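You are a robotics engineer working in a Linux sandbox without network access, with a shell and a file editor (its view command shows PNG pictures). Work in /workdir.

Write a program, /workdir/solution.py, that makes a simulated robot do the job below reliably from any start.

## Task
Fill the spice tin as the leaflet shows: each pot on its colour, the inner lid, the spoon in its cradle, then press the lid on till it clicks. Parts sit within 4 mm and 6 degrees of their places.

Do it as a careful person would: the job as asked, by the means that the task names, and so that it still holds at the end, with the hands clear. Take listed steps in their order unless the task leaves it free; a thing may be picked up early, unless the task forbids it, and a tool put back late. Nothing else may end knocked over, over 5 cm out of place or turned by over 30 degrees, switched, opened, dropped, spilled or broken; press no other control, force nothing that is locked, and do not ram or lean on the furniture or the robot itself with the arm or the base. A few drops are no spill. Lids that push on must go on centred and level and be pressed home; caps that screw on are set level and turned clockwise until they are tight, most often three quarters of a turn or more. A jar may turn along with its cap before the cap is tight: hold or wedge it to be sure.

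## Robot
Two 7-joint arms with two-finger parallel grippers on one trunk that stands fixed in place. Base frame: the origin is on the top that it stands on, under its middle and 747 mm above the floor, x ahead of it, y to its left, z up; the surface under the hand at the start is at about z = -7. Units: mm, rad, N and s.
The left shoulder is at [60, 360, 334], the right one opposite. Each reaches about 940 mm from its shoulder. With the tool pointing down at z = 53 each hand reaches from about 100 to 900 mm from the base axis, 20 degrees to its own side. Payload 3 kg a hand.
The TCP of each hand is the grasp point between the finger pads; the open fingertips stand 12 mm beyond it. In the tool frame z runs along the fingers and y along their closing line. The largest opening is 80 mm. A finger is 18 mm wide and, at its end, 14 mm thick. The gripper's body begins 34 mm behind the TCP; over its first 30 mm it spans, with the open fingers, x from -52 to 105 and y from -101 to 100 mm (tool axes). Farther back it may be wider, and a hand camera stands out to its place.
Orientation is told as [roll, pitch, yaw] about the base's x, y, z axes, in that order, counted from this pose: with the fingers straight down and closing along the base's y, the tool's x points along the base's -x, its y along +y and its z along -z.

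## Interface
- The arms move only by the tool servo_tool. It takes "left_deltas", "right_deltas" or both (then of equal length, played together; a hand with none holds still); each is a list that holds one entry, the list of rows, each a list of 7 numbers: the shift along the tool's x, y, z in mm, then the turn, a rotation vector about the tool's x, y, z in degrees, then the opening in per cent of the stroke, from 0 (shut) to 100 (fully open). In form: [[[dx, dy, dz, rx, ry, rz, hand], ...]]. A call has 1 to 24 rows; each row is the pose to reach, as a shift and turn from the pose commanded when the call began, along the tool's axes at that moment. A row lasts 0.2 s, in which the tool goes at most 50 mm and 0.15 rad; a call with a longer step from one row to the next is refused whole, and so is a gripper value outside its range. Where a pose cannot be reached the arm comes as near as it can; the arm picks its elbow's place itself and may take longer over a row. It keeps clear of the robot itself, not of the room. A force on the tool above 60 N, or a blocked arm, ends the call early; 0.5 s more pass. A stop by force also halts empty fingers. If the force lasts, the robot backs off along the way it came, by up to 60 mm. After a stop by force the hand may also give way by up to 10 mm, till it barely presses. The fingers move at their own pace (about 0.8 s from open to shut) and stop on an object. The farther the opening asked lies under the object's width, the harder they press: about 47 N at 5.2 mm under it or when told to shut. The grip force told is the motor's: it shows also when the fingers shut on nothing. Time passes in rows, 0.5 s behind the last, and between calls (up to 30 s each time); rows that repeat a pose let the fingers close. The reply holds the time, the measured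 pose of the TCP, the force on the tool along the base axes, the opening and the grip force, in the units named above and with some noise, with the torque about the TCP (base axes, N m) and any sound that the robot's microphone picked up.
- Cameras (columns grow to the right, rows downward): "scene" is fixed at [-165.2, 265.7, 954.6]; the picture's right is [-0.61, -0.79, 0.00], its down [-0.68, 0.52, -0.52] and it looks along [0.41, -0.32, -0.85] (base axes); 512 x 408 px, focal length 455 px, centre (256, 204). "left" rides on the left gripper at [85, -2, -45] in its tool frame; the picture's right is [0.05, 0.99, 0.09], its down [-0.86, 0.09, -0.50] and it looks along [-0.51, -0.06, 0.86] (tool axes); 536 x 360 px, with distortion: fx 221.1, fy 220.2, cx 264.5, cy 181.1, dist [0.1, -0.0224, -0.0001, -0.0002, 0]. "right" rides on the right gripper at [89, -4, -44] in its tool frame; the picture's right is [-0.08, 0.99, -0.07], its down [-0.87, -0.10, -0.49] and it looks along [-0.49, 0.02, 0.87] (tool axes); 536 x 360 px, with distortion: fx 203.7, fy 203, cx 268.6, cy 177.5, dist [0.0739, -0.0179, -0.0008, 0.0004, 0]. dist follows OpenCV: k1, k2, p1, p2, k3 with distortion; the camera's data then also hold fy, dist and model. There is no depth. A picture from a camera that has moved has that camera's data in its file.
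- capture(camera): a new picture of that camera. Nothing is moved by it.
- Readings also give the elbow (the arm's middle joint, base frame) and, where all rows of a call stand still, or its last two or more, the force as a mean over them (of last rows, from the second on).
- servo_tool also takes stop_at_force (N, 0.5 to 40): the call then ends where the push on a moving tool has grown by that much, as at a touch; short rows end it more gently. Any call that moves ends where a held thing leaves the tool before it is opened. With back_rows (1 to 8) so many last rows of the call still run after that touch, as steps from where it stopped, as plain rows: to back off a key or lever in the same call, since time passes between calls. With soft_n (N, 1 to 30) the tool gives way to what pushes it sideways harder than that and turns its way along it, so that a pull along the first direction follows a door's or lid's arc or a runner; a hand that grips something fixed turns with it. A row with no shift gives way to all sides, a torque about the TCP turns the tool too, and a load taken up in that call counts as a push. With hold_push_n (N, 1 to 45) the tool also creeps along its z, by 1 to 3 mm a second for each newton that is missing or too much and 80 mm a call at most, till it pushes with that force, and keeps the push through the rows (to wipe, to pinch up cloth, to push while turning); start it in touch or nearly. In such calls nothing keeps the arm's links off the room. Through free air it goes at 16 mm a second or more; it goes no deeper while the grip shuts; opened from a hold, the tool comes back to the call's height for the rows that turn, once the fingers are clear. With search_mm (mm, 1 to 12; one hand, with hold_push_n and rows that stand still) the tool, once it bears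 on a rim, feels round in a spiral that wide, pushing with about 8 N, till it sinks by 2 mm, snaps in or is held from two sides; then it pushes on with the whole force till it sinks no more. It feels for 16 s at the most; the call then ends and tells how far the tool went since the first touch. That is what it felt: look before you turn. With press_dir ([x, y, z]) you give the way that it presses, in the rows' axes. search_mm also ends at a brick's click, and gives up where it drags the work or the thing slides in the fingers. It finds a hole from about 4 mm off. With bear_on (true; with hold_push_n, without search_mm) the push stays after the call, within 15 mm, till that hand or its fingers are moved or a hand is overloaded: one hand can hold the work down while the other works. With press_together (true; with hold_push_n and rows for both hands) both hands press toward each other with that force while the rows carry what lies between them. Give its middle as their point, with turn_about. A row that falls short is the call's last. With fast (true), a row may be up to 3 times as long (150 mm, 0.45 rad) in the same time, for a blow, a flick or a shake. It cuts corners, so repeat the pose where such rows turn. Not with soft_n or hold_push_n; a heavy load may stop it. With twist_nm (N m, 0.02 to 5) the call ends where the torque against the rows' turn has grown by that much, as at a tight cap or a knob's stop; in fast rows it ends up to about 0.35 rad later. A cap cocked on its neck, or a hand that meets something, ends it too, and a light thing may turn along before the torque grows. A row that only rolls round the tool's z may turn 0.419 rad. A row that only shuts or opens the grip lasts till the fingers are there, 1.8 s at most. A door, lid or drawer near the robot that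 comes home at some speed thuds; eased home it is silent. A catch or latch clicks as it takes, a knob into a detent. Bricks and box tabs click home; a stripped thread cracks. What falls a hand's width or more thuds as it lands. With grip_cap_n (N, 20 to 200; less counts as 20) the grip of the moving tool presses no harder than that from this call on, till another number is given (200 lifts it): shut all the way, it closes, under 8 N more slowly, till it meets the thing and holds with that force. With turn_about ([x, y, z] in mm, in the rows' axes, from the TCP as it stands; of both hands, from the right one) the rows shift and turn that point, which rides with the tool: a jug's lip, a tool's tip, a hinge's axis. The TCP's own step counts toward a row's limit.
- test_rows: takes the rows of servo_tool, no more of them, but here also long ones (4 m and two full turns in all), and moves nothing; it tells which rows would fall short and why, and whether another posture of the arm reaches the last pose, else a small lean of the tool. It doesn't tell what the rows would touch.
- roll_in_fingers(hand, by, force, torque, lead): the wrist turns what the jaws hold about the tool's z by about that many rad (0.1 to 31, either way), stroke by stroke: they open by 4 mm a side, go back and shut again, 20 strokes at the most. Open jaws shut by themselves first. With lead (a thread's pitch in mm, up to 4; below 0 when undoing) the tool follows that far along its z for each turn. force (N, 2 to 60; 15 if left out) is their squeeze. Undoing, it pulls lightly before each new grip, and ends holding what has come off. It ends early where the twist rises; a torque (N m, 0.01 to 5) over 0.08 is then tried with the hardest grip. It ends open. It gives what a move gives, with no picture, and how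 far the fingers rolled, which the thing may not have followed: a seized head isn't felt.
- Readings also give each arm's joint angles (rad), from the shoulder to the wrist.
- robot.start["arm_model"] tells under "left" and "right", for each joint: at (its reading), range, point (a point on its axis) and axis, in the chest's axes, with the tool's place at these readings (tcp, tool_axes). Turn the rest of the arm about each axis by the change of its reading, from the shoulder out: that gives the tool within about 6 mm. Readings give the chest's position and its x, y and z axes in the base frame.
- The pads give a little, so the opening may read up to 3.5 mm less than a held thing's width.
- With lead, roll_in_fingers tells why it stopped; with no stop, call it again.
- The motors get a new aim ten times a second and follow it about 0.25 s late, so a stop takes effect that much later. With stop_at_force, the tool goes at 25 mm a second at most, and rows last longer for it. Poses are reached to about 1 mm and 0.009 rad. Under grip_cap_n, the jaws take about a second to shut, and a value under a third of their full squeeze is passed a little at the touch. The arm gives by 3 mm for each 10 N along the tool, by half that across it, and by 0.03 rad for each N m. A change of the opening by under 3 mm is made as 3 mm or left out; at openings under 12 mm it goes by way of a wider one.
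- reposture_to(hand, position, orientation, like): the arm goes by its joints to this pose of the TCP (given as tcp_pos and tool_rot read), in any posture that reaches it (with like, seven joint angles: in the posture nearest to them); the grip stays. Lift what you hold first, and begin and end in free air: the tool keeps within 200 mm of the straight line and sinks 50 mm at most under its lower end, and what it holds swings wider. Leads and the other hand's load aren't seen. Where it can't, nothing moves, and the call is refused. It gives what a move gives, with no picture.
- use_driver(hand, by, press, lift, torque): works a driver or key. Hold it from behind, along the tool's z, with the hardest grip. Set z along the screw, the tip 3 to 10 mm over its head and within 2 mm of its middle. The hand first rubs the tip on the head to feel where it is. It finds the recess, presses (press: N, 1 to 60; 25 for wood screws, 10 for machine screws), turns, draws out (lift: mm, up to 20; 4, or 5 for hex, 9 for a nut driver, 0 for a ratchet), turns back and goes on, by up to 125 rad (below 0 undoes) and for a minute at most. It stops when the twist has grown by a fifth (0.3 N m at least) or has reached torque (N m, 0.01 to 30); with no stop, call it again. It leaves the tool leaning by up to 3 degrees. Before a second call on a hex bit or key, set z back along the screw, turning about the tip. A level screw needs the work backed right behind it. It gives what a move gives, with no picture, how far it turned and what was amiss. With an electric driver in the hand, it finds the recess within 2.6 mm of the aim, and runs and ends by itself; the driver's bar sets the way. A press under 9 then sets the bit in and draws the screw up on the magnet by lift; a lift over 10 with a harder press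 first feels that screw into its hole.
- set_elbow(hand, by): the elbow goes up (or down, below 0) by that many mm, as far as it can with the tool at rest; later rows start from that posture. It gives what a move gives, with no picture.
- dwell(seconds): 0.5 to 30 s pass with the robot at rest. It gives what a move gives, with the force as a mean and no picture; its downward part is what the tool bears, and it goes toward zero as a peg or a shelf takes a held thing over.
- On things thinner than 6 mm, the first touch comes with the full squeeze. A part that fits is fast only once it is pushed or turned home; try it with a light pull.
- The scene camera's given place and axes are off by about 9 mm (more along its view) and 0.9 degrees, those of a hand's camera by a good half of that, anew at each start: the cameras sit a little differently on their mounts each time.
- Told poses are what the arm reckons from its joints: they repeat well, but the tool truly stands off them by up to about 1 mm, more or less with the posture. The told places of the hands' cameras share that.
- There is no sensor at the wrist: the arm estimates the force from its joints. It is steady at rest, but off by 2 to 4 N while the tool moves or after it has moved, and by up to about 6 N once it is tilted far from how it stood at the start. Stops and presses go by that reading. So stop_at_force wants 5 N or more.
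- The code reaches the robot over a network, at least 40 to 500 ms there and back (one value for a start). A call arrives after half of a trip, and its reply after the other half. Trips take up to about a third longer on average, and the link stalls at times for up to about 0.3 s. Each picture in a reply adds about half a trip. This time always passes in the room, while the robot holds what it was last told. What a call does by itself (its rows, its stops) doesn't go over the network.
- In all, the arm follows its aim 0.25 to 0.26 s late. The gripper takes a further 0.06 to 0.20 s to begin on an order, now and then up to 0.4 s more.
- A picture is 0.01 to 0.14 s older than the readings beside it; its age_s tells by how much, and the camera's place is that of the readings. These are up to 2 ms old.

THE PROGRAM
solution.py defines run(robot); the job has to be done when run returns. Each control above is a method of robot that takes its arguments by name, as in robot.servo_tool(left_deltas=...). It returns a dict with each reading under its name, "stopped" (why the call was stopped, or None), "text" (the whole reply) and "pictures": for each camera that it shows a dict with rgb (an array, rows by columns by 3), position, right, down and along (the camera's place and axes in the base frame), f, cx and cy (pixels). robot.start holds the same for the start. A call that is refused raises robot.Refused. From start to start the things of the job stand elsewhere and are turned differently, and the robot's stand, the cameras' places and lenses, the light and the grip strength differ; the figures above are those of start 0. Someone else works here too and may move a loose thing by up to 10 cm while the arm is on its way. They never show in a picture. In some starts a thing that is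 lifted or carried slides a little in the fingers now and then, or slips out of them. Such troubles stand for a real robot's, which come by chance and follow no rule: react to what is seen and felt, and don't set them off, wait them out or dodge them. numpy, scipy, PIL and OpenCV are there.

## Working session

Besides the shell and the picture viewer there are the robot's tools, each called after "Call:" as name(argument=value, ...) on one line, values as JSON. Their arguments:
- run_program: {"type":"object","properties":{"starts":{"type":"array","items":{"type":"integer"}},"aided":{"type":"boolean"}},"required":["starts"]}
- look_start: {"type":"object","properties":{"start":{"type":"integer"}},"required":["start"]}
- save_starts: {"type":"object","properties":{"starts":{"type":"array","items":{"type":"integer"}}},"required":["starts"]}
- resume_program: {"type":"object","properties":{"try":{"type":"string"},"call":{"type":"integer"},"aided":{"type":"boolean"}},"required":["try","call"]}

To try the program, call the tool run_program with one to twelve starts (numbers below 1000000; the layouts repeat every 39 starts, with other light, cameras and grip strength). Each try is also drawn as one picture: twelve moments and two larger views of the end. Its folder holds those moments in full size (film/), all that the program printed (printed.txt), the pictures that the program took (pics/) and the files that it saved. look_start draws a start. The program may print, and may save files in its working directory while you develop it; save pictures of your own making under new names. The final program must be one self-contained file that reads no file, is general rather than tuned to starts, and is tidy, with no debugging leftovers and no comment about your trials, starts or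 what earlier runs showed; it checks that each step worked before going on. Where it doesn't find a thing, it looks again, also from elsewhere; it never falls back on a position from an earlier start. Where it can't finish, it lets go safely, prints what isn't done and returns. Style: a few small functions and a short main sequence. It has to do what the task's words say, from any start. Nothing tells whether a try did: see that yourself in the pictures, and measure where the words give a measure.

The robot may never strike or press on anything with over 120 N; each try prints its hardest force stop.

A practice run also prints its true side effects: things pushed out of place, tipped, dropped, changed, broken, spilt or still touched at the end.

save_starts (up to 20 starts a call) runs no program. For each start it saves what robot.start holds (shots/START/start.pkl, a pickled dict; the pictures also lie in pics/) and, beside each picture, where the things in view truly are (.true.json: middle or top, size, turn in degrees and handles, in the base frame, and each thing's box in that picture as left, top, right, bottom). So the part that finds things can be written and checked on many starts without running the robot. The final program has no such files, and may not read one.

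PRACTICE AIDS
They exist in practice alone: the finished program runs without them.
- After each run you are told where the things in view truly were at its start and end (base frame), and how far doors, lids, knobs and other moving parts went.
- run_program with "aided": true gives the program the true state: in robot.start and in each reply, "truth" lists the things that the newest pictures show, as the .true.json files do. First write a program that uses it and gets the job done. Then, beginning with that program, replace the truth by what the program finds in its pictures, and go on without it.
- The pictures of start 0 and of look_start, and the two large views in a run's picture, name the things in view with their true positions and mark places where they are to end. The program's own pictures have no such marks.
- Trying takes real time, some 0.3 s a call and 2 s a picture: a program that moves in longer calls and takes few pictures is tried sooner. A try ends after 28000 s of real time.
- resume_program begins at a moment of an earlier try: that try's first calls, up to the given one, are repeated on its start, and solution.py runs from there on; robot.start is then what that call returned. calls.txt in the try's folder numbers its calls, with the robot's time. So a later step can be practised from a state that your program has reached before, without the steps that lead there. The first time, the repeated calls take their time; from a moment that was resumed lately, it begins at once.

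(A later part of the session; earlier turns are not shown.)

```bash
cd /workdir; for d in runs/061_*; do echo $d $(ls $d/pics | wc -l) $(ls -l --time-style=full-iso $d/pics | tail -1 | awk '{print $7,$9}'); done; ls runs/060_start1205/pics | wc -l
```

```text
runs/061_start1217 42 00:00:00.000000000 077_left.png
runs/061_start1218 40 00:00:00.000000000 074_left.png
runs/061_start1219 42 00:00:00.000000000 077_left.png
runs/061_start1220 40 00:00:00.000000000 072_left.png
runs/061_start1221 40 00:00:00.000000000 076_left.png
runs/061_start1222 40 00:00:00.000000000 075_left.png
runs/061_start1223 40 00:00:00.000000000 076_left.png
runs/061_start1224 36 00:00:00.000000000 068_left.png
runs/061_start1225 40 00:00:00.000000000 077_left.png
runs/061_start1226 40 00:00:00.000000000 073_left.png
runs/061_start1227 40 00:00:00.000000000 081_left.png
runs/061_start1228 40 00:00:00.000000000 071_left.png
178
```

Call:
run_program(starts=[1229,1230,1231,1232])

```text
start 1229: the program ran to its end; ended at 549 s after 374 calls; force stops 0; side effects: none; picture: runs/062_start1229/film.png
truly, at the start (base frame, mm): yellow spice pot middle [437.0, 286.0, 34.0], turned 31.0 degrees; red spice pot middle [154.0, 96.0, 29.0], turned 31.0 degrees; green spice pot middle [293.0, 197.0, 34.0], turned 43.0 degrees; black spice pot middle [297.0, 333.0, 23.0], turned 116.0 degrees; blue spice pot middle [449.0, 49.0, 34.0], turned -112.0 degrees; orange spice pot middle [311.0, 127.0, 34.0], turned 4.0 degrees; purple spice pot middle [214.0, 235.0, 34.0], turned -42.0 degrees; flat inner lid middle [421.0, -252.0, 17.0], turned 133.0 degrees; brass spice spoon middle [266.0, -254.0, 18.0], turned -83.0 degrees; spice tin lid middle [332.0, -542.0, 27.0],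 turned 168.0 degrees; leaflet middle [640.0, -86.0, 129.0], turned -83.0 degrees; white prep board middle [357.0, -120.0, 5.0], turned -83.0 degrees; steel spice tin middle [320.0, -48.0, 45.0], turned -83.0 degrees
truly, at the end (base frame, mm): flat inner lid middle [321.0, -48.0, 77.0], turned -84.0 degrees; brass spice spoon middle [273.0, -52.0, 77.0], turned -83.0 degrees; spice tin lid middle [320.0, -48.0, 93.0], turned 160.0 degrees; steel spice tin middle [320.0, -48.0, 45.0], turned -83.0 degrees; white prep board middle [357.0, -120.0, 5.0], turned -83.0 degrees; leaflet middle [640.0, -86.0, 129.0], turned -83.0 degrees; wooden tasting tray middle [452.0, 873.0, 7.0], turned -83.0 degrees
Done: the tin is filled and its lid has clicked home.

start 1230: the program ran to its end; ended at 659 s after 495 calls; force stops 0; side effects: none; picture: runs/062_start1230/film.png
truly, at the start (base frame, mm): yellow spice pot middle [448.0, 299.0, 23.0], turned 166.0 degrees; red spice pot middle [170.0, 116.0, 35.0], turned -34.0 degrees; green spice pot middle [205.0, 228.0, 35.0], turned -98.0 degrees; black spice pot middle [366.0, 296.0, 23.0], turned 155.0 degrees; blue spice pot middle [452.0, 108.0, 35.0], turned 157.0 degrees; orange spice pot middle [412.0, 193.0, 35.0], turned -85.0 degrees; purple spice pot middle [330.0, 69.0, 35.0], turned -138.0 degrees; flat inner lid middle [402.0, -291.0, 17.0], turned -157.0 degrees; brass spice spoon middle [217.0, -290.0, 19.0], turned -90.0 degrees; spice tin lid middle [241.0, -582.0, 27.0], turned -139.0 degrees; leaflet middle [613.0, -109.0, 129.0], turned -88.0 degrees; steel spice tin middle [299.0, -92.0, 46.0], turned -90.0 degrees; white prep board middle [327.0, -168.0, 5.0],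 turned -90.0 degrees
truly, at the end (base frame, mm): flat inner lid middle [299.0, -91.0, 78.0], turned -91.0 degrees; brass spice spoon middle [249.0, -90.0, 79.0], turned -90.0 degrees; spice tin lid middle [299.0, -91.0, 96.0], turned -65.0 degrees; steel spice tin middle [299.0, -91.0, 46.0], turned -90.0 degrees; white prep board middle [327.0, -167.0, 5.0], turned -90.0 degrees; white spoon middle [537.0, 795.0, 6.0], turned -75.0 degrees; wooden tasting tray middle [547.0, 805.0, 6.0], turned -90.0 degrees; leaflet middle [613.0, -109.0, 129.0], turned -88.0 degrees
Mishap with the red pot: the left arm stopped: stopped in row 2 (left hand): the held thing left the tool; the commanded pose is now the measured one.
Mishap with the green pot: the way to the green pot has changed.
Mishap with the inner lid: the right arm stopped: stopped in row 4 (right hand): the held thing left the tool; the commanded pose is now the measured one.
Done: the tin is filled and its lid has clicked home.

start 1231: the program ran to its end; ended at 625 s after 377 calls; force stops 0; side effects: none; picture: runs/062_start1231/film.png
truly, at the start (base frame, mm): yellow spice pot middle [356.0, 173.0, 36.0], turned -90.0 degrees; red spice pot middle [440.0, 203.0, 36.0], turned -175.0 degrees; green spice pot middle [424.0, 382.0, 25.0], turned -48.0 degrees; black spice pot middle [219.0, 320.0, 36.0], turned -36.0 degrees; blue spice pot middle [248.0, 144.0, 36.0], turned -46.0 degrees; orange spice pot middle [349.0, 294.0, 36.0], turned 37.0 degrees; purple spice pot middle [318.0, 395.0, 25.0], turned 105.0 degrees; flat inner lid middle [370.0, -224.0, 20.0], turned -179.0 degrees; brass spice spoon middle [219.0, -200.0, 21.0], turned -91.0 degrees; spice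 tin lid middle [238.0, -479.0, 29.0], turned 5.0 degrees; leaflet middle [614.0, -85.0, 132.0], turned -91.0 degrees; steel spice tin middle [302.0, -6.0, 46.0], turned -91.0 degrees; white prep board middle [329.0, -81.0, 9.0], turned -91.0 degrees
truly, at the end (base frame, mm): flat inner lid middle [302.0, -7.0, 76.0], turned -91.0 degrees; brass spice spoon middle [256.0, -6.0, 77.0], turned -91.0 degrees; spice tin lid middle [301.0, -7.0, 92.0], turned 77.0 degrees; steel spice tin middle [301.0, -7.0, 46.0], turned -90.0 degrees; white prep board middle [330.0, -80.0, 9.0], turned -91.0 degrees; leaflet middle [614.0, -85.0, 132.0], turned -91.0 degrees; white spoon middle [552.0, 900.0, 9.0], turned -89.0 degrees; wooden tasting tray middle [563.0, 907.0, 9.0], turned -104.0 degrees; blue ramekin middle [636.0, 927.0, 24.0], turned -91.0 degrees
Done: the tin is filled and its lid has clicked home.

start 1232: the program ran to its end; ended at 528 s after 414 calls; force stops 0; side effects: none; picture: runs/062_start1232/film.png
truly, at the start (base frame, mm): yellow spice pot middle [373.0, 296.0, 32.0], turned 52.0 degrees; red spice pot middle [101.0, 230.0, 32.0], turned -29.0 degrees; green spice pot middle [219.0, 127.0, 32.0], turned -147.0 degrees; black spice pot middle [259.0, 310.0, 26.0], turned 71.0 degrees; blue spice pot middle [334.0, 149.0, 32.0], turned -57.0 degrees; orange spice pot middle [200.0, 251.0, 32.0], turned 70.0 degrees; purple spice pot middle [408.0, 30.0, 32.0], turned 129.0 degrees; flat inner lid middle [378.0, -258.0, 15.0], turned -121.0 degrees; brass spice spoon middle [200.0, -255.0, 17.0], turned -84.0 degrees; spice tin lid middle [271.0, -553.0, 26.0], turned 163.0 degrees; leaflet middle [573.0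, -116.0, 128.0], turned -86.0 degrees
truly, at the end (base frame, mm): flat inner lid middle [260.0, -52.0, 72.0], turned -86.0 degrees; brass spice spoon middle [215.0, -56.0, 72.0], turned -85.0 degrees; spice tin lid middle [259.0, -52.0, 87.0], turned -126.0 degrees; steel spice tin middle [259.0, -52.0, 41.0], turned -85.0 degrees; white prep board middle [294.0, -123.0, 4.0], turned -84.0 degrees; leaflet middle [573.0, -116.0, 128.0], turned -86.0 degrees; white spoon middle [398.0, 857.0, 5.0], turned -69.0 degrees; wooden tasting tray middle [407.0, 868.0, 5.0], turned -84.0 degrees; blue ramekin middle [489.0, 917.0, 22.0], turned -84.0 degrees
Mishap with the red pot: the right arm stopped: stopped in row 2 (right hand): the arm was blocked (arm near the robot's body); the commanded pose is now the measured one.
Done: the tin is filled and its lid has clicked home.
```

```bash
cd /workdir; python3 tmp/sheet.py 062; python3 tmp/chk.py 062; grep -n -i "block" runs/062_start1232/calls.txt | head; cat runs/062_start1232/printed.txt
```

```text
runs/062_start1229 80 [289, 362, 407]
runs/062_start1230 108 [343, 484, 530]
runs/062_start1231 81 [295, 368, 412]
runs/062_start1232 86 [328, 401, 445]
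062_start1229 4 fit [0.8 0.7 0.7] | inner -0.9 deg 1.1 mm | spoon +0.3 deg, 1.0 mm (tin) 0.8 mm (cradle)
062_start1230 4 fit [0.9 0.7 0.9] | inner -0.5 deg 0.3 mm | spoon +0.2 deg, 1.1 mm (tin) 1.2 mm (cradle)
062_start1231 4 fit [0.8 0.6 0.7] | inner -0.1 deg 1.1 mm | spoon +0.4 deg, 1.2 mm (tin) 0.2 mm (cradle)
062_start1232 4 fit [0.8 0.6 0.7] | inner -1.4 deg 1.4 mm | spoon -0.4 deg, 1.1 mm (tin) 0.9 mm (cradle)
Mishap with the red pot: the right arm stopped: stopped in row 2 (right hand): the arm was blocked (arm near the robot's body); the commanded pose is now the measured one.
Done: the tin is filled and its lid has clicked home.
```

View /workdir/tmp/sheet_062.png

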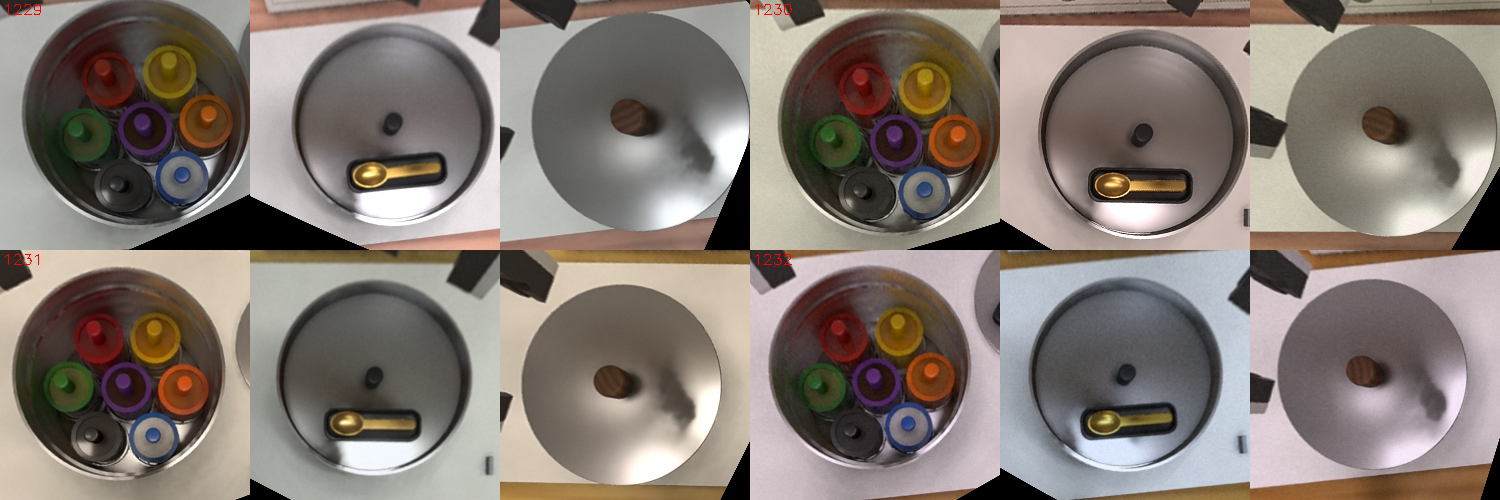

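```bash
cd /workdir; ls runs/062_start1232; head -5 runs/062_start1232/calls.txt; grep -n -i -E "stop|near" runs/062_start1232/calls.txt | cut -c1-220 | head -20; grep -l "arm near the robot" runs/*/printed.txt; grep -h "blocked" runs/*/printed.txt | cut -c1-200 | sort | uniq -c
```

```text
calls.txt
film
film.png
pics
printed.txt
solution.py
1 0.1 s test_rows
2 1.0 s servo_tool
3 2.8 s reposture_to
4 2.8 s test_rows
5 4.8 s servo_tool
runs/040_start1037/printed.txt
runs/047_start1115/printed.txt
runs/056_start1193/printed.txt
runs/062_start1232/printed.txt
      4 Mishap with the red pot: the right arm stopped: stopped in row 2 (right hand): the arm was blocked (arm near the robot's body); the commanded pose is now the measured one.
      1 Stopped: the lid is not in place (the right arm stopped: stopped in row 2 (right hand): the arm was blocked (forearm on something outside); the commanded pose is now the measured one). Not put in: lid
```

```bash
cd /workdir; ls src; wc -l src/*; cat src/e_*.py
```

```text
a_head.py
b_parts.py
c_see.py
d_arm.py
e_bench.py
exp_common.py
explore_arm.py
f_find.py
g_job.py
z_tail.py
   69 src/a_head.py
  183 src/b_parts.py
  341 src/c_see.py
  147 src/d_arm.py
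  226 src/e_bench.py
   13 src/exp_common.py
   60 src/explore_arm.py
  157 src/f_find.py
  254 src/g_job.py
   67 src/z_tail.py
 1517 total


# ---------------------------------------------------------------- the workplace

AREA = (60, -780), (660, 900)
# Where the left camera looks to cover the table: x, y, distance, yaw, pitch. The right one mirrors it.
INNER_SIGHTS = [(350, 290, 400, 0, 0.4), (310, 170, 340, 0, 0.7), (340, 60, 380, -0.9, 0.4)]
OUTER_SIGHTS = [(360, 380, 400, 0.9, 0.4), (340, 550, 400, 0, 0.5), (340, 660, 380, 1.2, 0.3)]
CAMERA, GAZE = shift(87, 0, -45), np.array([-0.5, 0, 0.87])  # roughly, in the tool frame
HIGH = 320  # a hand at this height passes over the leaflet
UPRIGHT = 510  # at this reach the upper arm stands upright, so that the shoulder can be twisted freely
LEANS = np.radians([-55, -43, -36, -28, -20, -10, 0, 10, 20, 26, 32, 38, 45, 57, 70])
# Grips on a toppled pot: place along its axis, width, depth of the fingertips past the axis, the tool's two leans.
RESCUES = ([(46.5, 15.5, depth, 0, lean) for depth in (5, -1) for lean in (-90, -70, -45, 45, 60, 75, 90)]
           + [(z, 55, depth, 0, lean) for z, depth in ((18, 8), (9, 0), (18, -4), (27, -4), (18, -12), (27, -12))
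              for lean in (-150, -120, -90, -60, *range(45, 170, 15))]
           + [(width / 2, width, depth, lean, 0) for width, depth in ((36, -12), (53, 4)) for lean in (-90, 90)])
Move = namedtuple("Move", "cost take leave opening width")
TRUNK = Thing("trunk", pose=np.eye(4), shape=TIN._replace(tubes=[disc(75, -60, 290)] + [
    (60, y, 0, radius, -60, top) for y in (-360, 360) for radius, top in ((104, 130), (86, 600))]))


def viewpoint(target, distance, yaw, pitch):
    """The tool pose from which the hand's camera faces the target."""
    return shift(*target) @ turn(z=yaw) @ turn(y=pitch) @ DOWN @ inv(CAMERA) @ shift(*-distance * GAZE)


def grips(part):
    """Ways to hold a part: the tool's poses in its frame before and after the fingers shut, openings and prices.

    There is a row for each kind of grip and a column for each yaw. Fingers that come down askew
    turn the part into line as they shut.
    """
    scale = part.scale
    kinds = [(shift(scale * x, 0, scale * tips + 12 * np.cos(lean) + 8 * np.sin(abs(lean))), askew,
              turn(y=lean) @ DOWN, scale * width, 15 + 38 * askew ** 2, price)
             for width, tips, x, askew, price in part.shape.holds for lean in LEANS]
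    if part.is_toppled:
        kinds = [(shift(z=scale * z), 0, turn(*np.radians(leans)) @ DOWN @ shift(z=depth - 12), scale * width, 9,
                  0.7 * (12 - depth) * np.sin(np.radians(norm(leans)))) for z, width, depth, *leans in RESCUES]
    yaws = np.array([turn(z=yaw) for yaw in around(2 if part.shape is SPOON else 24)])
    rows = [(place @ yaws @ turn(z=askew) @ tool, place @ yaws @ tool, width + play, width, price)
            for place, askew, tool, width, play, price in kinds]
    return map(np.array, zip(*rows))


class Bench:
    """The two arms, of which one works while the other stands aside, and what is known of the things."""

    def __init__(self, robot):
        self.arms = [Arm(robot, "left"), Arm(robot, "right")]
        self.arm, self.aside = self.arms[0], {}
        self.tin = self.layout = self.wells = None
        self.parts, self.seated = [], []
        self.taken_at = self.swung_to = None
        self.slants = itertools.cycle((1.0, -1.5, -2.4, 1.6, -0.8))

    def known(self, *left_out):
        names = [thing.name for thing in left_out]
        return [thing for thing in [self.tin, *self.parts] if thing.pose is not None and thing.name not in names]

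    def base(self, part):
        """The thing that has the part's seat: the inner lid for the spoon, else the tin."""
        return self.parts[-3] if part.shape is SPOON else self.tin

    def goal(self, part, stop=None):
        """Where the part is to go: to a stopover, or to its seat, with the play between its base and the tin halved."""
        base, tin = self.base(part), self.tin
        seat = shift(*(base.middle + tin.middle)[:2] / 2, tin.pose[2, 3]) @ turn(z=heading(base.pose + tin.pose))
        return seat @ shift(*tin.scale * part.seat[:3, 3]) if stop is None else stop

    def is_over_tin(self, pose):
        return pose is not None and norm((pose - self.tin.pose)[:2, 3]) < self.tin.radius

    def is_covered(self):
        return self.is_over_tin(self.parts[-1].pose)

    @property
    def area(self):
        """The stretch of the table on which parts are sought: what the hands can work on beside the tin."""
        return np.clip([self.layout[:2, 3] - 720, self.layout[:2, 3] + 720], *AREA)

    @property
    def table(self):
        return self.layout[2, 3] - BOARD

    @property
    def clearance(self):
        """The height of a hand from which a held part passes over the tin."""
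        return self.layout[2, 3] + 130 * self.tin.scale + 12

    def above(self, poses):
        lifted = np.array(poses)
        lifted[..., 2, 3] = np.maximum(poses[..., 2, 3], self.clearance)
        return lifted

    def crowding(self, poses, hand, things, least_gap=2):
        """How near the hand comes to anything at these poses; infinite where it would touch."""
        points = hand @ np.swapaxes(poses[..., :3, :3], -1, -2) + poses[..., None, :3, 3]
        beside, behind, up = np.moveaxis(apply(inv(self.layout), points), -1, 0)
        leaflet = 205 + 0.45 * up - behind
        gap = np.min([up + BOARD, 830 - np.abs(beside), np.maximum(leaflet, 4 + leaflet / 30)]
                     + [thing.distance(points) for thing in things + [TRUNK]], axis=(0, -1))
        return np.where(gap > least_gap, 30 / (np.abs(gap - least_gap) + 1), np.inf)

    def costs(self, arm, part, pose, holds, openings):
        """The cost of each of these grips on the part at that pose."""
        tools, there = pose @ holds, part.at(pose)
        costs = arm.strain(np.linspace(tools, self.above(tools), 3)).max(axis=0)
        costs += 12 * (1 + np.minimum(holds[..., 2, 2], tools[..., 2, 2]))  # leaning
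        for gap in (apart(tools, tried) for tried in arm.dead_ends):
            costs += np.where(gap < 0.01, np.inf, 20 * np.exp(-(gap / 35) ** 2))
        costs[tools[..., 2, 2] > -0.48] = np.inf
        near = [thing for thing in self.known(part) if thing.distance(there.middle) < 280]
        tip, least_gap = (12, 0) if part.is_toppled else (6, 2)
        for opening, (back, weight) in itertools.product(set(openings), ((0, 0.8), (18, 0.2), (40, 0.2))):
            chosen, hand = np.isfinite(costs) & (openings == opening)[:, None], hand_points(opening, tip) - (0, 0, back)
            costs[chosen] += weight * self.crowding(tools[chosen], hand, near + [there], least_gap)
        return costs

    def best_move(self, arm, part, stop):
        """The cheapest move that brings a part to its goal."""
        goal, (takes, leaves, openings, widths, prices) = self.goal(part, stop), grips(part)
        total = (self.costs(arm, part, part.pose, takes, openings)[:, :, None]
                 + self.costs(arm, part, goal, leaves, openings)[:, None] + prices[:, None, None])
        total[np.any(takes != leaves, axis=(1, 2, 3))] += np.inf if stop is None else 4
        if (part.pose - self.layout)[2, 3] < SPOON_REST / 2:  # down here a wide sweep may catch on the spoon's rest
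            total[openings - widths > 40] += 25
        if part.shape.is_round:
            total += 0.3 * np.abs(wrap(around(24) + heading(goal) - around(24)[:, None] - heading(part.pose)))
        else:
            total += np.where(np.eye(takes.shape[1]), 0, np.inf)
        row, i, j = np.unravel_index(np.argmin(total), total.shape)
        return Move(total[row, i, j], part.pose @ takes[row, i], goal @ leaves[row, j], openings[row], widths[row])

    def plan(self, part, stop):
        """The best move that the working arm can really make, if need be from another posture."""
        arm = self.arm
        for _ in range(16):
            move = self.best_move(arm, part, stop)
            if move.cost == np.inf:
                break
            arm.width = move.opening
            over, play = self.above(move.take), [shift(x, y, -3) @ move.leave for x, y in lattice((-3, 3), (-3, 3))]
            there = [*arm.route(arm.pose, over), move.take, over]
            onward = arm.route(over, self.above(move.leave)) + play
            reached = 0 if arm in self.aside else arm.reaches(there + onward)
            if reached == len(there + onward):
                return move
            arm.dead_ends.append(move.take if reached < len(there) else move.leave)
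            if self.swing(move.take):
                arm.dead_ends.pop()
        raise Trouble(f"the {arm.side} arm can't move the {part.name}")

    def swing(self, pose):
        """Bring the arm into its natural posture, high above a pose or short of it. False if it already stands so."""
        arm = self.arm
        bearing, radius, *_, roll = arm.polar(pose)
        over, short = (arm.unpolar(share * bearing, np.clip(radius, 380, 480), HIGH, 0, 0, roll) for share in (1, 0.6))
        if arm.pose is self.swung_to and min(apart(over, arm.pose), apart(short, arm.pose)) < 80:
            return False
        arm.rise(HIGH)
        try:
            arm.reposture(over)
        except NoWay:
            arm.reposture(short)
        self.aside.pop(arm, None)
        self.swung_to = arm.pose
        return True

    def travel(self, *poses):
        """Bring the working hand to the first of these poses above the things to which it finds a way."""
        arm = self.arm
        for pose, afresh in itertools.product(poses, (False, True)):
            is_far = norm((pose - arm.pose)[:2, 3]) > 100
            if afresh or arm in self.aside or (is_far and arm.is_splayed() and not arm.load):
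                self.swing(pose)
            for route in (arm.route(arm.pose, pose, berth) for berth in (320, 400)):
                if arm.reaches(route) == len(route):
                    arm.follow(route, pace=25 if arm.load else 45)
                    return
        raise NoWay(f"the {arm.side} arm finds no way")

    def room(self, arm):
        """How far a hand may go to its side. There may be a wall beyond the work and the robot's own width."""
        return 320 if self.layout is None else np.clip(arm.sign * self.layout[1, 3] + 670, 320, 780)

    def use(self, arm):
        """Work with this arm. The other stands aside, its upper arm upright and its slim side toward the work."""
        for other in self.arms:
            if other is not arm and self.aside.get(other, 0) < self.room(other) - 20:
                bearing = np.arcsin((other.sign * self.room(other) - other.shoulder[1]) / UPRIGHT)
                toward = other.polar(self.layout @ DOWN)[0] if self.room(other) > 400 else -other.sign * 0.6
                other.rise(HIGH)
                other.reposture(other.unpolar(bearing, UPRIGHT, HIGH, 0, 0, 0), other.sign * (bearing - toward))
                self.aside[other] = self.room(other)
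        self.arm = arm

    def use_nearer(self, spot):
        """Change to the other arm if the hand is empty and that arm is much nearer to the spot."""
        if not self.arm.load:
            self.use(min(self.arms, key=lambda arm: norm(spot - arm.shoulder) + 450 * (arm is not self.arm)))

    def look_at(self, target, slant=0.0, distance=270, pitch=0.25, earlier=()):
        """A picture of the target from about that angle beside the line from the shoulder, unlike earlier ones."""
        arm, tries = self.arm, lattice(around(24) - np.pi, (-0.4, -0.15, 0.1, 0.35, 0.6, 0.85))
        bearing = arm.polar(shift(*target) @ DOWN)[0]
        poses = np.array([self.above(viewpoint(target, distance, bearing + yaw, lean)) for yaw, lean in tries])
        cost = arm.strain(poses) + self.crowding(poses, hand_points(80, 12), [])
        cost += (tries - (slant, pitch)) ** 2 @ (3, 8)
        for view in earlier:
            parallax = norm(unit((poses @ CAMERA)[:, :3, 3] - target) - unit(view.pose[:3, 3] - target), axis=1)
            cost += 8 * np.exp(-(parallax / 0.25) ** 2)
        self.travel(*poses[np.argsort(cost)[:np.isfinite(cost).sum()][:40:8]])
        return arm.look()

    def survey(self, arm, sights):
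        """Pictures of the table from those sights for which the arm has room."""
        views = []
        self.use(arm)
        for x, y, distance, yaw, pitch in sights:
            if y < self.room(arm):
                arm.rise(HIGH - 80)
                self.travel(viewpoint((x, arm.sign * y, 0), distance, arm.sign * yaw, pitch))
                views.append(arm.look())
        return views
```

```bash
cd /workdir; cat src/d_arm.py; cat src/g_job.py; cat src/z_tail.py
```

```text
# ---------------------------------------------------------------- moving

class Trouble(Exception):
    """A step did not work out."""


class NoWay(Trouble):
    """An arm can't get to where it is wanted."""


def hand_points(opening, tip):
    """Points on the hand (tool frame), with the fingers counted as far out as tip."""
    finger = np.vstack([lattice(np.linspace(-9, 9, 5), np.linspace(0, 14, 4), [tip]),
                        *(lattice((-9, 9), [y], [z]) for y, z in ((15, -5), (20, -13), (25, -21), (26, -30)))])
    fingers = [(finger + (0, opening / 2, 0)) * (1, side, 1) for side in (-1, 1)]
    body = [lattice((-20, 20), range(-98, 99, 7), [-34]), lattice((-32, 32), range(-100, 101, 20), (-52, -85))]
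    camera = [lattice(range(62, 123, 12), (-22, 0, 22), [-38]), lattice((-52, 120), (-20, 20), (-55, -80))]
    wrist = [at_height(loop(46)[::6], z) for z in (-115, -150, -200, -260)]
    return np.vstack(fingers + body + camera + wrist)


class Arm:
    """One arm with its hand and camera."""

    def __init__(self, robot, side):
        self.robot, self.side, self.sign = robot, side, 1 if side == "left" else -1
        self.shoulder = np.add(robot.start["chest position"], robot.start["arm_model"][side]["point"][0])
        self.camera_fix, self.white = np.eye(4), np.ones(3)
        self.width, self.load, self.clicked, self.dead_ends = 80.0, None, False, []
        self.read(robot.start)

    def read(self, reply):
        pose = shift(*reply[self.side + "_tcp_pos"])
        pose[:3, :3] = Rotation.from_euler("xyz", reply[self.side + "_tool_rot"]).as_matrix() @ DOWN[:3, :3]
        if self.load:
            self.load.pose = pose @ inv(self.pose) @ self.load.pose
        self.pose, self.opening, self.view = pose, reply[self.side + "_opening"], None
        self.elbow = reply[self.side + "_elbow"] - self.shoulder
        self.clicked |= bool(re.search("heard:.*(click|snap)", reply["text"]))
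        return reply

    def look(self):
        self.view = self.view or View(self, self.robot.capture(camera=self.side)["pictures"][self.side])
        return self.view

    def rows(self, poses):
        steps = inv(self.pose) @ np.array(poses)
        turns = Rotation.from_matrix(steps[:, :3, :3]).as_rotvec(degrees=True)
        for last, this in zip(turns, turns[1:]):  # count on past half a turn
            this -= 360 * unit(this) * (norm(this - last) > 180)
        return {self.side + "_deltas": [np.c_[steps[:, :3, 3], turns, [self.width / 0.8] * len(steps)].tolist()]}

    def reaches(self, poses):
        """How many of the poses the arm could go through in turn."""
        try:
            short = re.search(r"fall short: row (\d+)", self.robot.test_rows(**self.rows(poses))["text"])
        except self.robot.Refused:
            return 0
        return int(short[1]) - 1 if short else len(poses)

    def follow(self, corners, pace=45.0, retreat=True, **options):
        """Go through the poses, by pace mm a row. True if a touch that was asked for ends the move."""
        path = [self.pose]
        for corner in corners:
            last, step = path[-1], inv(path[-1]) @ corner
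            spin = Rotation.from_matrix(step[:3, :3]).as_rotvec()
            count = int(max(norm(step[:3, 3]) / pace, norm(spin) / 0.13)) + 1
            path += [last @ shift(*step[:3, 3] * k) @ turn(*spin * k) for k in np.arange(1, count + 1) / count]
        for k in range(1, len(path), 24):
            reply = self.read(self.robot.servo_tool(**self.rows(path[k:k + 24]), **options))
            if reply["stopped"] and "as was asked" in reply["text"]:
                return True
            if "blocked" in reply["text"] and retreat:
                self.follow([path[k - 1]], retreat=False)
            if reply["stopped"] or "out of reach" in reply["text"]:
                raise Trouble(f"the {self.side} arm stopped: {reply['stopped'] or 'out of reach'}")
        return False

    def rise(self, height, pace=45.0):
        """Go up to that height, aslant if the way straight up is barred."""
        lift, aside = height - self.pose[2, 3], (-160, -80, -30, 0, 30, 80, 160)
        if lift > 3:
            tops = [shift(*way) @ self.pose for way in sorted(lattice(aside, aside, [lift]), key=norm)]
            self.follow([next((top for top in tops if self.reaches([top])), tops[0])], pace)

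    def grip(self, width):
        self.width = width
        self.read(self.robot.servo_tool(**self.rows([self.pose] * 3)))

    def bear_down(self, **options):
        """Press the held thing lightly straight down."""
        down = (-self.pose[2, :3]).tolist()
        self.read(self.robot.servo_tool(**self.rows([self.pose] * 3), hold_push_n=9, press_dir=down, **options))

    def polar(self, pose):
        """A pose as bearing, radius, height, two leans and the roll, seen from the shoulder."""
        x, y, _ = pose[:3, 3] - self.shoulder
        local = turn(z=-np.arctan2(y, x)) @ pose @ DOWN
        roll = wrap(heading(local) + self.sign * np.pi / 4) - self.sign * np.pi / 4
        lean = Rotation.from_matrix((local @ turn(z=-roll))[:3, :3]).as_rotvec()
        return np.array([np.arctan2(y, x), np.hypot(x, y), pose[2, 3], lean[0], lean[1], roll])

    def unpolar(self, bearing, radius, z, lean_x, lean_y, roll):
        place = shift(*self.shoulder[:2]) @ turn(z=bearing) @ shift(radius, 0, z)
        return place @ turn(lean_x, lean_y) @ turn(z=roll) @ DOWN

    def route(self, start, end, berth=320):
        """Poses along the straight way, bent so that it gives the shoulder a berth."""
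        first, last = self.polar(start), self.polar(end)
        share, sweep = np.arange(1, 7) / 6, (last[0] - first[0]) / np.pi
        way = first + np.outer(share, last - first)
        chord = np.sinc(sweep) / sum(k * np.sinc(k * sweep) / r for k, r in ((1 - share, first[1]), (share, last[1])))
        swerve = 400 * np.minimum(share, 1 - share) * min(1, 3 * abs(sweep) + abs(last[5] - first[5]) / 2)
        way[:, 1] = np.maximum(chord, np.minimum(way[:, 1] + swerve, berth))
        return [self.unpolar(*row) for row in way]

    def strain(self, poses):
        """How awkward the poses are for the arm; infinite where they are out of its reach."""
        axes = np.swapaxes(poses[..., :3, :3], -1, -2)
        flange = poses[..., :3, 3] - 207 * axes[..., 2, :] - self.shoulder
        outward = unit(np.einsum("...ij,...j", axes[..., :2, :2], flange[..., :2]))
        wrist = flange - 88 * np.einsum("...i,...ij", outward, axes[..., :2, :])
        reach, from_other_arm = norm(wrist, axis=-1), np.hypot(wrist[..., 0], wrist[..., 1] + 2 * self.shoulder[1])
        roll = np.abs(wrap(np.arctan2(-outward[..., 1], -outward[..., 0]) + self.sign * np.pi / 4))
        cost = ((reach - np.clip(reach, 260, 650)) / 25) ** 2 + (215 / reach) ** 20
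        cost += (roll / 2) ** 4 + (230 / from_other_arm) ** 12
        return np.where((reach > 188) & (reach < 708) & (roll < 2.75) & (from_other_arm > 185), cost, np.inf)

    def is_splayed(self):
        """Whether the elbow has swung far out to one side."""
        x, y = unit((self.pose @ shift(z=-207))[:2, 3] - self.shoulder[:2])
        return abs(self.elbow @ (-y, x, 0)) > 160

    def reposture(self, pose, twist=0.0):
        """Go by the joints, elbow up, with the shoulder twisted against the upper arm by that much."""
        bearing, *_, roll = self.polar(pose)
        try:
            reply = self.read(self.robot.reposture_to(
                hand=self.side, position=pose[:3, 3].tolist(),
                orientation=Rotation.from_matrix((pose @ DOWN)[:3, :3]).as_euler("xyz").tolist(),
                like=[twist - self.sign * bearing, 0, -twist, 2.3, 0, 0.85, self.sign * roll]))
        except self.robot.Refused as refusal:
            raise NoWay(f"the {self.side} arm finds no way: {refusal}") from refusal
        if reply["stopped"]:
            raise Trouble(f"the {self.side} arm stopped: {reply['stopped']}")


# ---------------------------------------------------------------- the job

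Step = namedtuple("Step", "cost part arm stop")
NO_STEP = Step(np.inf, None, None, None)
AWKWARD, VERY_AWKWARD = 32, 75
NUDGES = (0, 0), (0, 0), (2.3, 0), (-1.2, 2), (-1.2, -2), (1.2, 2), (-2.3, 0), (1.2, -2)  # for a part that catches


def cheapest(*steps):
    return min(steps, key=lambda step: step.cost)


def easiest(bench, part, stop=None):
    """The cheapest step that brings the part to its goal. An arm with little room is spared."""
    return cheapest(*(
        Step(bench.best_move(arm, part, stop).cost + 4 * (arm is not bench.arm) + 9 * (bench.room(arm) < 480),
             part, arm, stop) for arm in bench.arms))


def free_places(bench, part):
    """Poses beside the tin in which the part could be stood."""
    spots = [bench.layout @ shift(x, y) for x, y in lattice(range(-240, 321, 80), (-60, 20, 100))]
    return [spot @ turn(z=yaw) for spot in spots for yaw in around(1 if part.shape.is_round else 4)
            if all(norm((other.middle - spot[:3, 3])[:2]) > other.radius + part.radius + 15 for other in bench.known())]


def landings(part):
    """How a part may be left on a free place, and a cost for each way.

    A toppled pot is left aslant, so that it falls onto its foot, or else lying handy for a new grip.
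    """
    if not part.is_toppled:
        return [(np.eye(4), 0)]
    slants = [(turn(z=way) @ turn(x=0.65), 0) for way in around(6)] + [(turn(x=np.pi / 2), 40)]
    return [(part.resting(slant @ shift(z=-part.height / 3), 1).pose, cost) for slant, cost in slants]


def stopover(bench, part, best):
    """The cheapest step that stands the part down where it can be taken anew, unless the given step is cheaper."""
    for place in free_places(bench, part):
        onward = easiest(bench, part.at(place)).cost + 5
        for landing, extra in landings(part):
            if onward + extra + 12 < best.cost:
                step = easiest(bench, part, place @ landing)
                best = cheapest(best, step._replace(cost=step.cost + onward + extra))
    return best


def next_step(bench, part):
    """Bring the part to its seat, or to a stopover, or else first move a neighbour out of the way."""
    step = NO_STEP if bench.is_covered() or part.is_toppled else easiest(bench, part)
    if step.cost > AWKWARD:
        step = stopover(bench, part, step)
    for other in bench.known(part, bench.tin, *bench.seated) if step.cost > VERY_AWKWARD else []:
        if other.distance(part.middle) < 80 and (aside := stopover(bench, other, NO_STEP)).cost < VERY_AWKWARD:
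            return aside
    if step.cost == np.inf:
        raise Trouble(f"the {part.name} is out of reach")
    return step


def grasp(bench, part, stop):
    """Come down to the part, looking twice on the way, and shut the fingers on it. Returns the move."""
    arm = bench.arm
    bench.travel(bench.above(bench.plan(part, stop).take))
    if not track(bench, part):
        raise Trouble(f"the {part.name} has moved")
    from_above, move = arm.look(), bench.plan(part, stop)
    hold = inv(part.pose) @ move.take
    arm.dead_ends.append(move.take)  # until it has worked
    bench.travel(bench.above(move.take))
    touched = arm.follow([move.take @ shift(z=-32)], stop_at_force=12)
    if touched or not (track(bench, part, from_above) and is_there(bench, part)):
        raise Trouble(f"the way to the {part.name} has changed")
    take = part.pose @ hold
    arm.follow([take @ shift(z=-back) for back in (24, 7, 4.5, 2.5, 1, 0)], pace=4, stop_at_force=9)
    is_on_board = arm.pose[2, 3] < bench.layout[2, 3] + 15
    if norm((take - arm.pose)[:3, 3]) < 5 or is_on_board:
        arm.grip(0)
    if not 0.6 * move.width < arm.opening < move.width + 5:
        raise Trouble(f"the fingers missed the {part.name}")
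    arm.dead_ends.pop()
    return move._replace(take=take)


def pick_up(bench, part, stop):
    """Take the part and lift it. Returns the tool pose that would leave it at its goal."""
    arm, move = bench.arm, grasp(bench, part, stop)
    short = shift(*(inv(arm.pose) @ move.take)[:3, 3] * (1, 0, 1))
    part.pose = arm.pose @ short @ inv(move.leave) @ bench.goal(part, stop)
    arm.load, bench.taken_at = part, arm.pose
    arm.follow([shift(z=12) @ arm.pose], pace=8)
    arm.rise(bench.clearance, pace=20)
    return move.leave


def lower(bench, part, goal, may_circle):
    """Look at the part in the hand and lower it onto the goal till it bears. True if it got there."""
    def is_on_well_rim():
        return part.shape is POT and bench.is_over_tin(goal) and slack <= (arm.pose - leave)[2, 3] < slack + 10

    arm, as_taken = bench.arm, part.pose
    is_seen = track(bench, part)
    slide = (as_taken - part.pose)[2, 3]
    slack = (4.3 if part.shape is LID else 5) + max(0, -slide)
    if part.shape.is_round:
        goal = goal @ turn(z=heading(inv(goal) @ part.pose))
    leave = goal @ inv(part.pose) @ arm.pose
    off_wall = shift(*(bench.tin.pose - goal)[:2, 3] * 0.035) @ leave
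    way_in = [shift(z=-6) @ bench.above(off_wall), shift(z=22) @ off_wall, shift(z=17) @ leave]
    bears = arm.follow(way_in, stop_at_force=10)
    for top, bottom in ((16, 8), (7, -4 - max(0, slide))):
        bears = bears or arm.follow([shift(z=top) @ leave, shift(z=bottom) @ leave], pace=2, stop_at_force=7)
    if is_on_well_rim():
        arm.bear_down()
    if is_on_well_rim() and is_seen and may_circle:  # circling a pot that is in its well would drag the tin
        arm.bear_down(search_mm=5)
    return (arm.pose - leave)[2, 3] < slack


def press_home(arm):
    """Press the held lid down, harder each time, till it clicks."""
    for preload in (0, 3, 5):
        if not arm.clicked:
            arm.follow([shift(z=-preload) @ arm.pose], pace=2)
        if not arm.clicked:
            arm.follow([shift(z=-28) @ arm.pose], pace=1.2, stop_at_force=37)


def set_down(bench, part, leave, stop):
    """Carry the held part to its goal and set it down there. Only a small part leaves the goal in sight."""
    arm, hold = bench.arm, inv(bench.goal(part, stop)) @ leave
    in_sight = [] if stop is not None or part.is_wide else dict.fromkeys([bench.tin, bench.base(part)])
    bench.travel(bench.above(leave))
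    for nudge in NUDGES:
        for base in in_sight:
            if not track(bench, base):
                find(bench, base)
                bench.travel(bench.above(bench.goal(part) @ hold))
        if lower(bench, part, shift(*nudge) @ bench.goal(part, stop), may_circle=not any(nudge)):
            break
        arm.rise(bench.clearance, pace=15)
    else:
        raise Trouble(f"the {part.name} doesn't go in")
    if part.shape is LID and stop is None:
        press_home(arm)
    if part.shape is SPOON:  # the fingertips bear on the cradle's rim
        arm.follow([shift(z=1.5) @ arm.pose])
    part.pose[2, 3] = bench.goal(part, stop)[2, 3]


def let_go(bench):
    """Open the fingers a little and rise. Returns a picture taken on the way."""
    arm = bench.arm
    arm.load = None
    if arm.width == 0:
        arm.grip(max(arm.opening, 11) + 9)
    arm.follow([arm.pose @ shift(z=-8), arm.pose @ shift(z=-25)])
    close_by = arm.look()
    arm.rise(bench.clearance, pace=25)
    return close_by


def back_off(bench):
    """After a mishap: set down what the hand still holds, if possible where it was taken, and rise."""
    arm = bench.arm
    if arm.load:
        arm.grip(0)
    if arm.load and arm.opening > 4 and not is_closed(bench):
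        with suppress(Trouble):
            arm.rise(bench.clearance, pace=15)
            bench.travel(bench.above(bench.taken_at))
        with suppress(Trouble):
            arm.follow([shift(z=(bench.taken_at - arm.pose)[2, 3]) @ arm.pose], stop_at_force=9)
    let_go(bench)


def is_closed(bench):
    """Whether the lid is on the tin and its click was heard."""
    return bench.is_covered() and any(arm.clicked for arm in bench.arms)


def is_seated(bench, part):
    if part.shape is LID:
        return is_closed(bench)
    distance, angle = part.offset(bench.goal(part))
    return distance < (2.5 if part.shape is SPOON else 3.3) and angle < (7 if part.shape is POT else 4)


def move_part(bench, step):
    """Carry out a step, then see where the part and the tin are."""
    _, part, arm, stop = step
    bench.use(arm)
    if stop is None and part.is_wide:
        bench.look_at(bench.tin.middle)
        find(bench, bench.tin)
        bench.use(arm)
    set_down(bench, part, pick_up(bench, part, stop), stop)
    close_by = let_go(bench)
    is_sure = part.pose[2, 2] > 0.95 and track(bench, part, close_by)
    if not is_sure or (stop is None and not is_seated(bench, part)):
        find(bench, part, anew=True)
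    if stop is None and not bench.is_covered() and not track(bench, bench.tin, close_by):
        find(bench, bench.tin)


def put_in(bench, part, unsure):
    """Get one part onto its seat, starting afresh after each mishap."""
    reason = "it doesn't sit right"
    for _ in range(10):
        try:
            if unsure:
                back_off(bench)
                find(bench, part, anew=True)
                if not bench.is_covered():
                    find(bench, bench.tin)
            if not is_seated(bench, part):
                move_part(bench, next_step(bench, part))
            if is_seated(bench, part):
                return bench.seated.append(part)
            unsure = False
        except Trouble as trouble:
            print(f"Mishap with the {part.name}: {trouble}.")
            unsure, reason = True, trouble
    raise Trouble(f"the {part.name} is not in place ({reason})")


def put_in_layer(bench, layer):
    """Put the parts in one by one, then see from several sides that all are in place."""
    for part in layer:
        put_in(bench, part, unsure=part.pose is None)
    views = [bench.look_at(bench.tin.middle, bench.arm.sign * slant, 230, 0.1) for slant in (-1.2, -0.3, 0.6)]
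    for part in layer:
        bench.seated.remove(part)
        put_in(bench, part, unsure=not (track(bench, part, *views[:-1]) and is_seated(bench, part)))


def run(robot):
    bench = Bench(robot)
    try:
        find_everything(bench)
        *pots, inner_lid, spoon, lid = bench.parts
        for layer in (pots, [inner_lid, spoon], [lid]):
            put_in_layer(bench, layer)
        print("Done: the tin is filled and its lid has clicked home.")
    except (Trouble, robot.Refused) as trouble:
        left = ", ".join(part.name for part in bench.parts if part not in bench.seated)
        print(f"Stopped: {trouble}. Not put in: {left or 'all parts'}.")
        with suppress(Trouble, robot.Refused):
            back_off(bench)
    with suppress(Trouble, robot.Refused):
        bench.arm.rise(HIGH)


# ======== development log
import pickle as _pk, time as _tm, traceback as _tb
np.set_printoptions(precision=1, suppress=True, linewidth=200)
_LOG = open('log.txt', 'w'); _S = dict(clock=0, truth={}, shots=[], bench=None)
def _log(*a): print('%6.1f' % _S['clock'], *a, file=_LOG, flush=True)
def _desc(t): return '%s c%s yaw%.1f tilt%.1f' % (t.name, t.middle, np.degrees(heading(t.pose)), np.degrees(np.arccos(min(1, t.pose[2, 2])))) if t.pose is not None else t.name + ' MISSING'
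def _true(t):
    n = {'tin': 'steel spice tin', 'lid': 'spice tin lid', 'inner lid': 'flat inner lid', 'spoon': 'brass spice spoon'}.get(t.name, t.name.replace(' pot', ' spice pot'))
    x = _S['truth'].get(n)
    if not x: return ''
    if t.pose is None: return 'TRUE %s tilt %s' % (x['centre'], x['tilt'])
    return 'ERR %s%s ttilt %s' % (t.middle - x['centre'], '' if t.shape.is_round else ' dyaw %.1f' % np.degrees(wrap(heading(t.pose) - np.radians(x['yaw']))), x['tilt'])
def _extra(r): return ' | '.join(l for l in r['text'].split('\n') if not l.startswith(('left_', 'right_', 'chest', 'left joints', 'right joints', 'clock')))[:230].replace('the force on the tool changed by as much as was asked; the commanded pose now lies on the row\'s line, as far along as the tool got', 'TOUCH')
class _Spy:
    def __init__(s, r): s.r = r; s.start = r.start; s.Refused = r.Refused
    def __getattr__(s, name):
        def call(**k):
            try: r = getattr(s.r, name)(**k)
            except s.Refused as e: _log('   REFUSED', name, e); raise
            _S['clock'] = r.get('clock', _S['clock'])
            side = k.get('hand') or k.get('camera') or ('left' if 'left_deltas' in k else 'right')
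            if name == 'capture':
                _S['truth'].update({t['name']: t for t in r.get('truth') or []})
                b = _S['bench']; a = [a for a in b.arms if a.side == side][0]
                d = dict(r['pictures'][side], side=side, tool=a.pose, opening=a.opening, truth=r.get('truth'), tag=_S['clock'], fix=a.camera_fix, white=a.white,
                         things={t.name: t.pose for t in [b.tin] + b.parts if t}, scale=b.tin and b.tin.scale, seated=[t.name for t in b.seated], layout=b.layout)
                d['rgb'] = cv2.imencode('.png', d['rgb'])[1]; _S['shots'].append(d)
            elif name == 'test_rows':
                if 'short' in r['text']: _log('     test', r['text'][:200])
            else:
                _log('    ', name[:5], side[0], np.array(r[side + '_tcp_pos']), 'rot', np.degrees(r[side + '_tool_rot']).round(), 'F', np.array(r[side + '_force']), 'w', r[side + '_opening'], 'q', np.array(r[side + '_joint angles']), _extra(r))
            return r
        return call
def _wrap(name, before=None, after=None):
    f = globals()[name]
    def g(*a, **k):
        if before: _log(before(*a, **k))
        t0 = _tm.process_time(); r = f(*a, **k)
        if after: _log(after(r, *a, **k), '(%.1fs)' % (_tm.process_time() - t0))
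        return r
    globals()[name] = g
_fit = refit
def refit(*a, **k):
    r = _fit(*a, **k); _S['score'] = r[1]; _S['mm'] = -1; return r
_mm = mismatch
def mismatch(*a):
    _S['mm'] = _mm(*a); return _S['mm']
_wrap('track', after=lambda r, b, t, *a, **k: '  track%s #%d %s sc%.2f mm%.2f %s %s' % (' held' * (t is b.arm.load), len(_S['shots']) - 1, 'ok' if r else 'LOST', _S['score'], _S['mm'], _desc(t), _true(t)))
_wrap('seek', after=lambda r, b, t, *a: '  SEEK #%d %s %s %s' % (len(_S['shots']) - 1, r, _desc(t), _true(t)))
_wrap('measure_tin', after=lambda r, *a: '  measure s%.3f sc%.2f %s %s' % (r[0].scale, r[1], _desc(r[0]), _true(r[0])))
_wrap('find_everything', after=lambda r, b: 'FOUND\n' + '\n'.join('         found %s %s' % (_desc(t), _true(t)) for t in [b.tin] + b.parts))
_wrap('put_in', before=lambda b, p, unsure: ('PUT ' if unsure or p.offset(b.goal(p))[0] > 3.3 else 'ok ') + p.name)
_wrap('next_step', after=lambda r, b, p: '  move %s' % r.arm.side + ('' if r.stop is None else ' STOPOVER %s %s c%.0f' % (r.part.name[:3], r.stop[:3, 3], r.cost)))
_wrap('lower', after=lambda r, b, p, g, *a, **k: '  lower %s dz %.1f' % ('ok' if r else 'JAM', p.pose[2, 3] - g[2, 3]))
_wrap('is_seated', after=lambda r, b, p: '  seated? %s %s' % (r, np.array(p.offset(b.goal(p)))))
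def _tinit(s, m): Exception.__init__(s, m); _log('TROUBLE', m)
Trouble.__init__ = _tinit
_binit = Bench.__init__
def _bi(s, r): _binit(s, r); _S['bench'] = s
Bench.__init__ = _bi
_run = run
def run(robot):
    try: _run(_Spy(robot))
    except Exception: _log(_tb.format_exc()); print(_tb.format_exc()[-600:])
    _log('END cpu', _tm.process_time()); _pk.dump(_S['shots'], open('shots.pkl', 'wb'))
```

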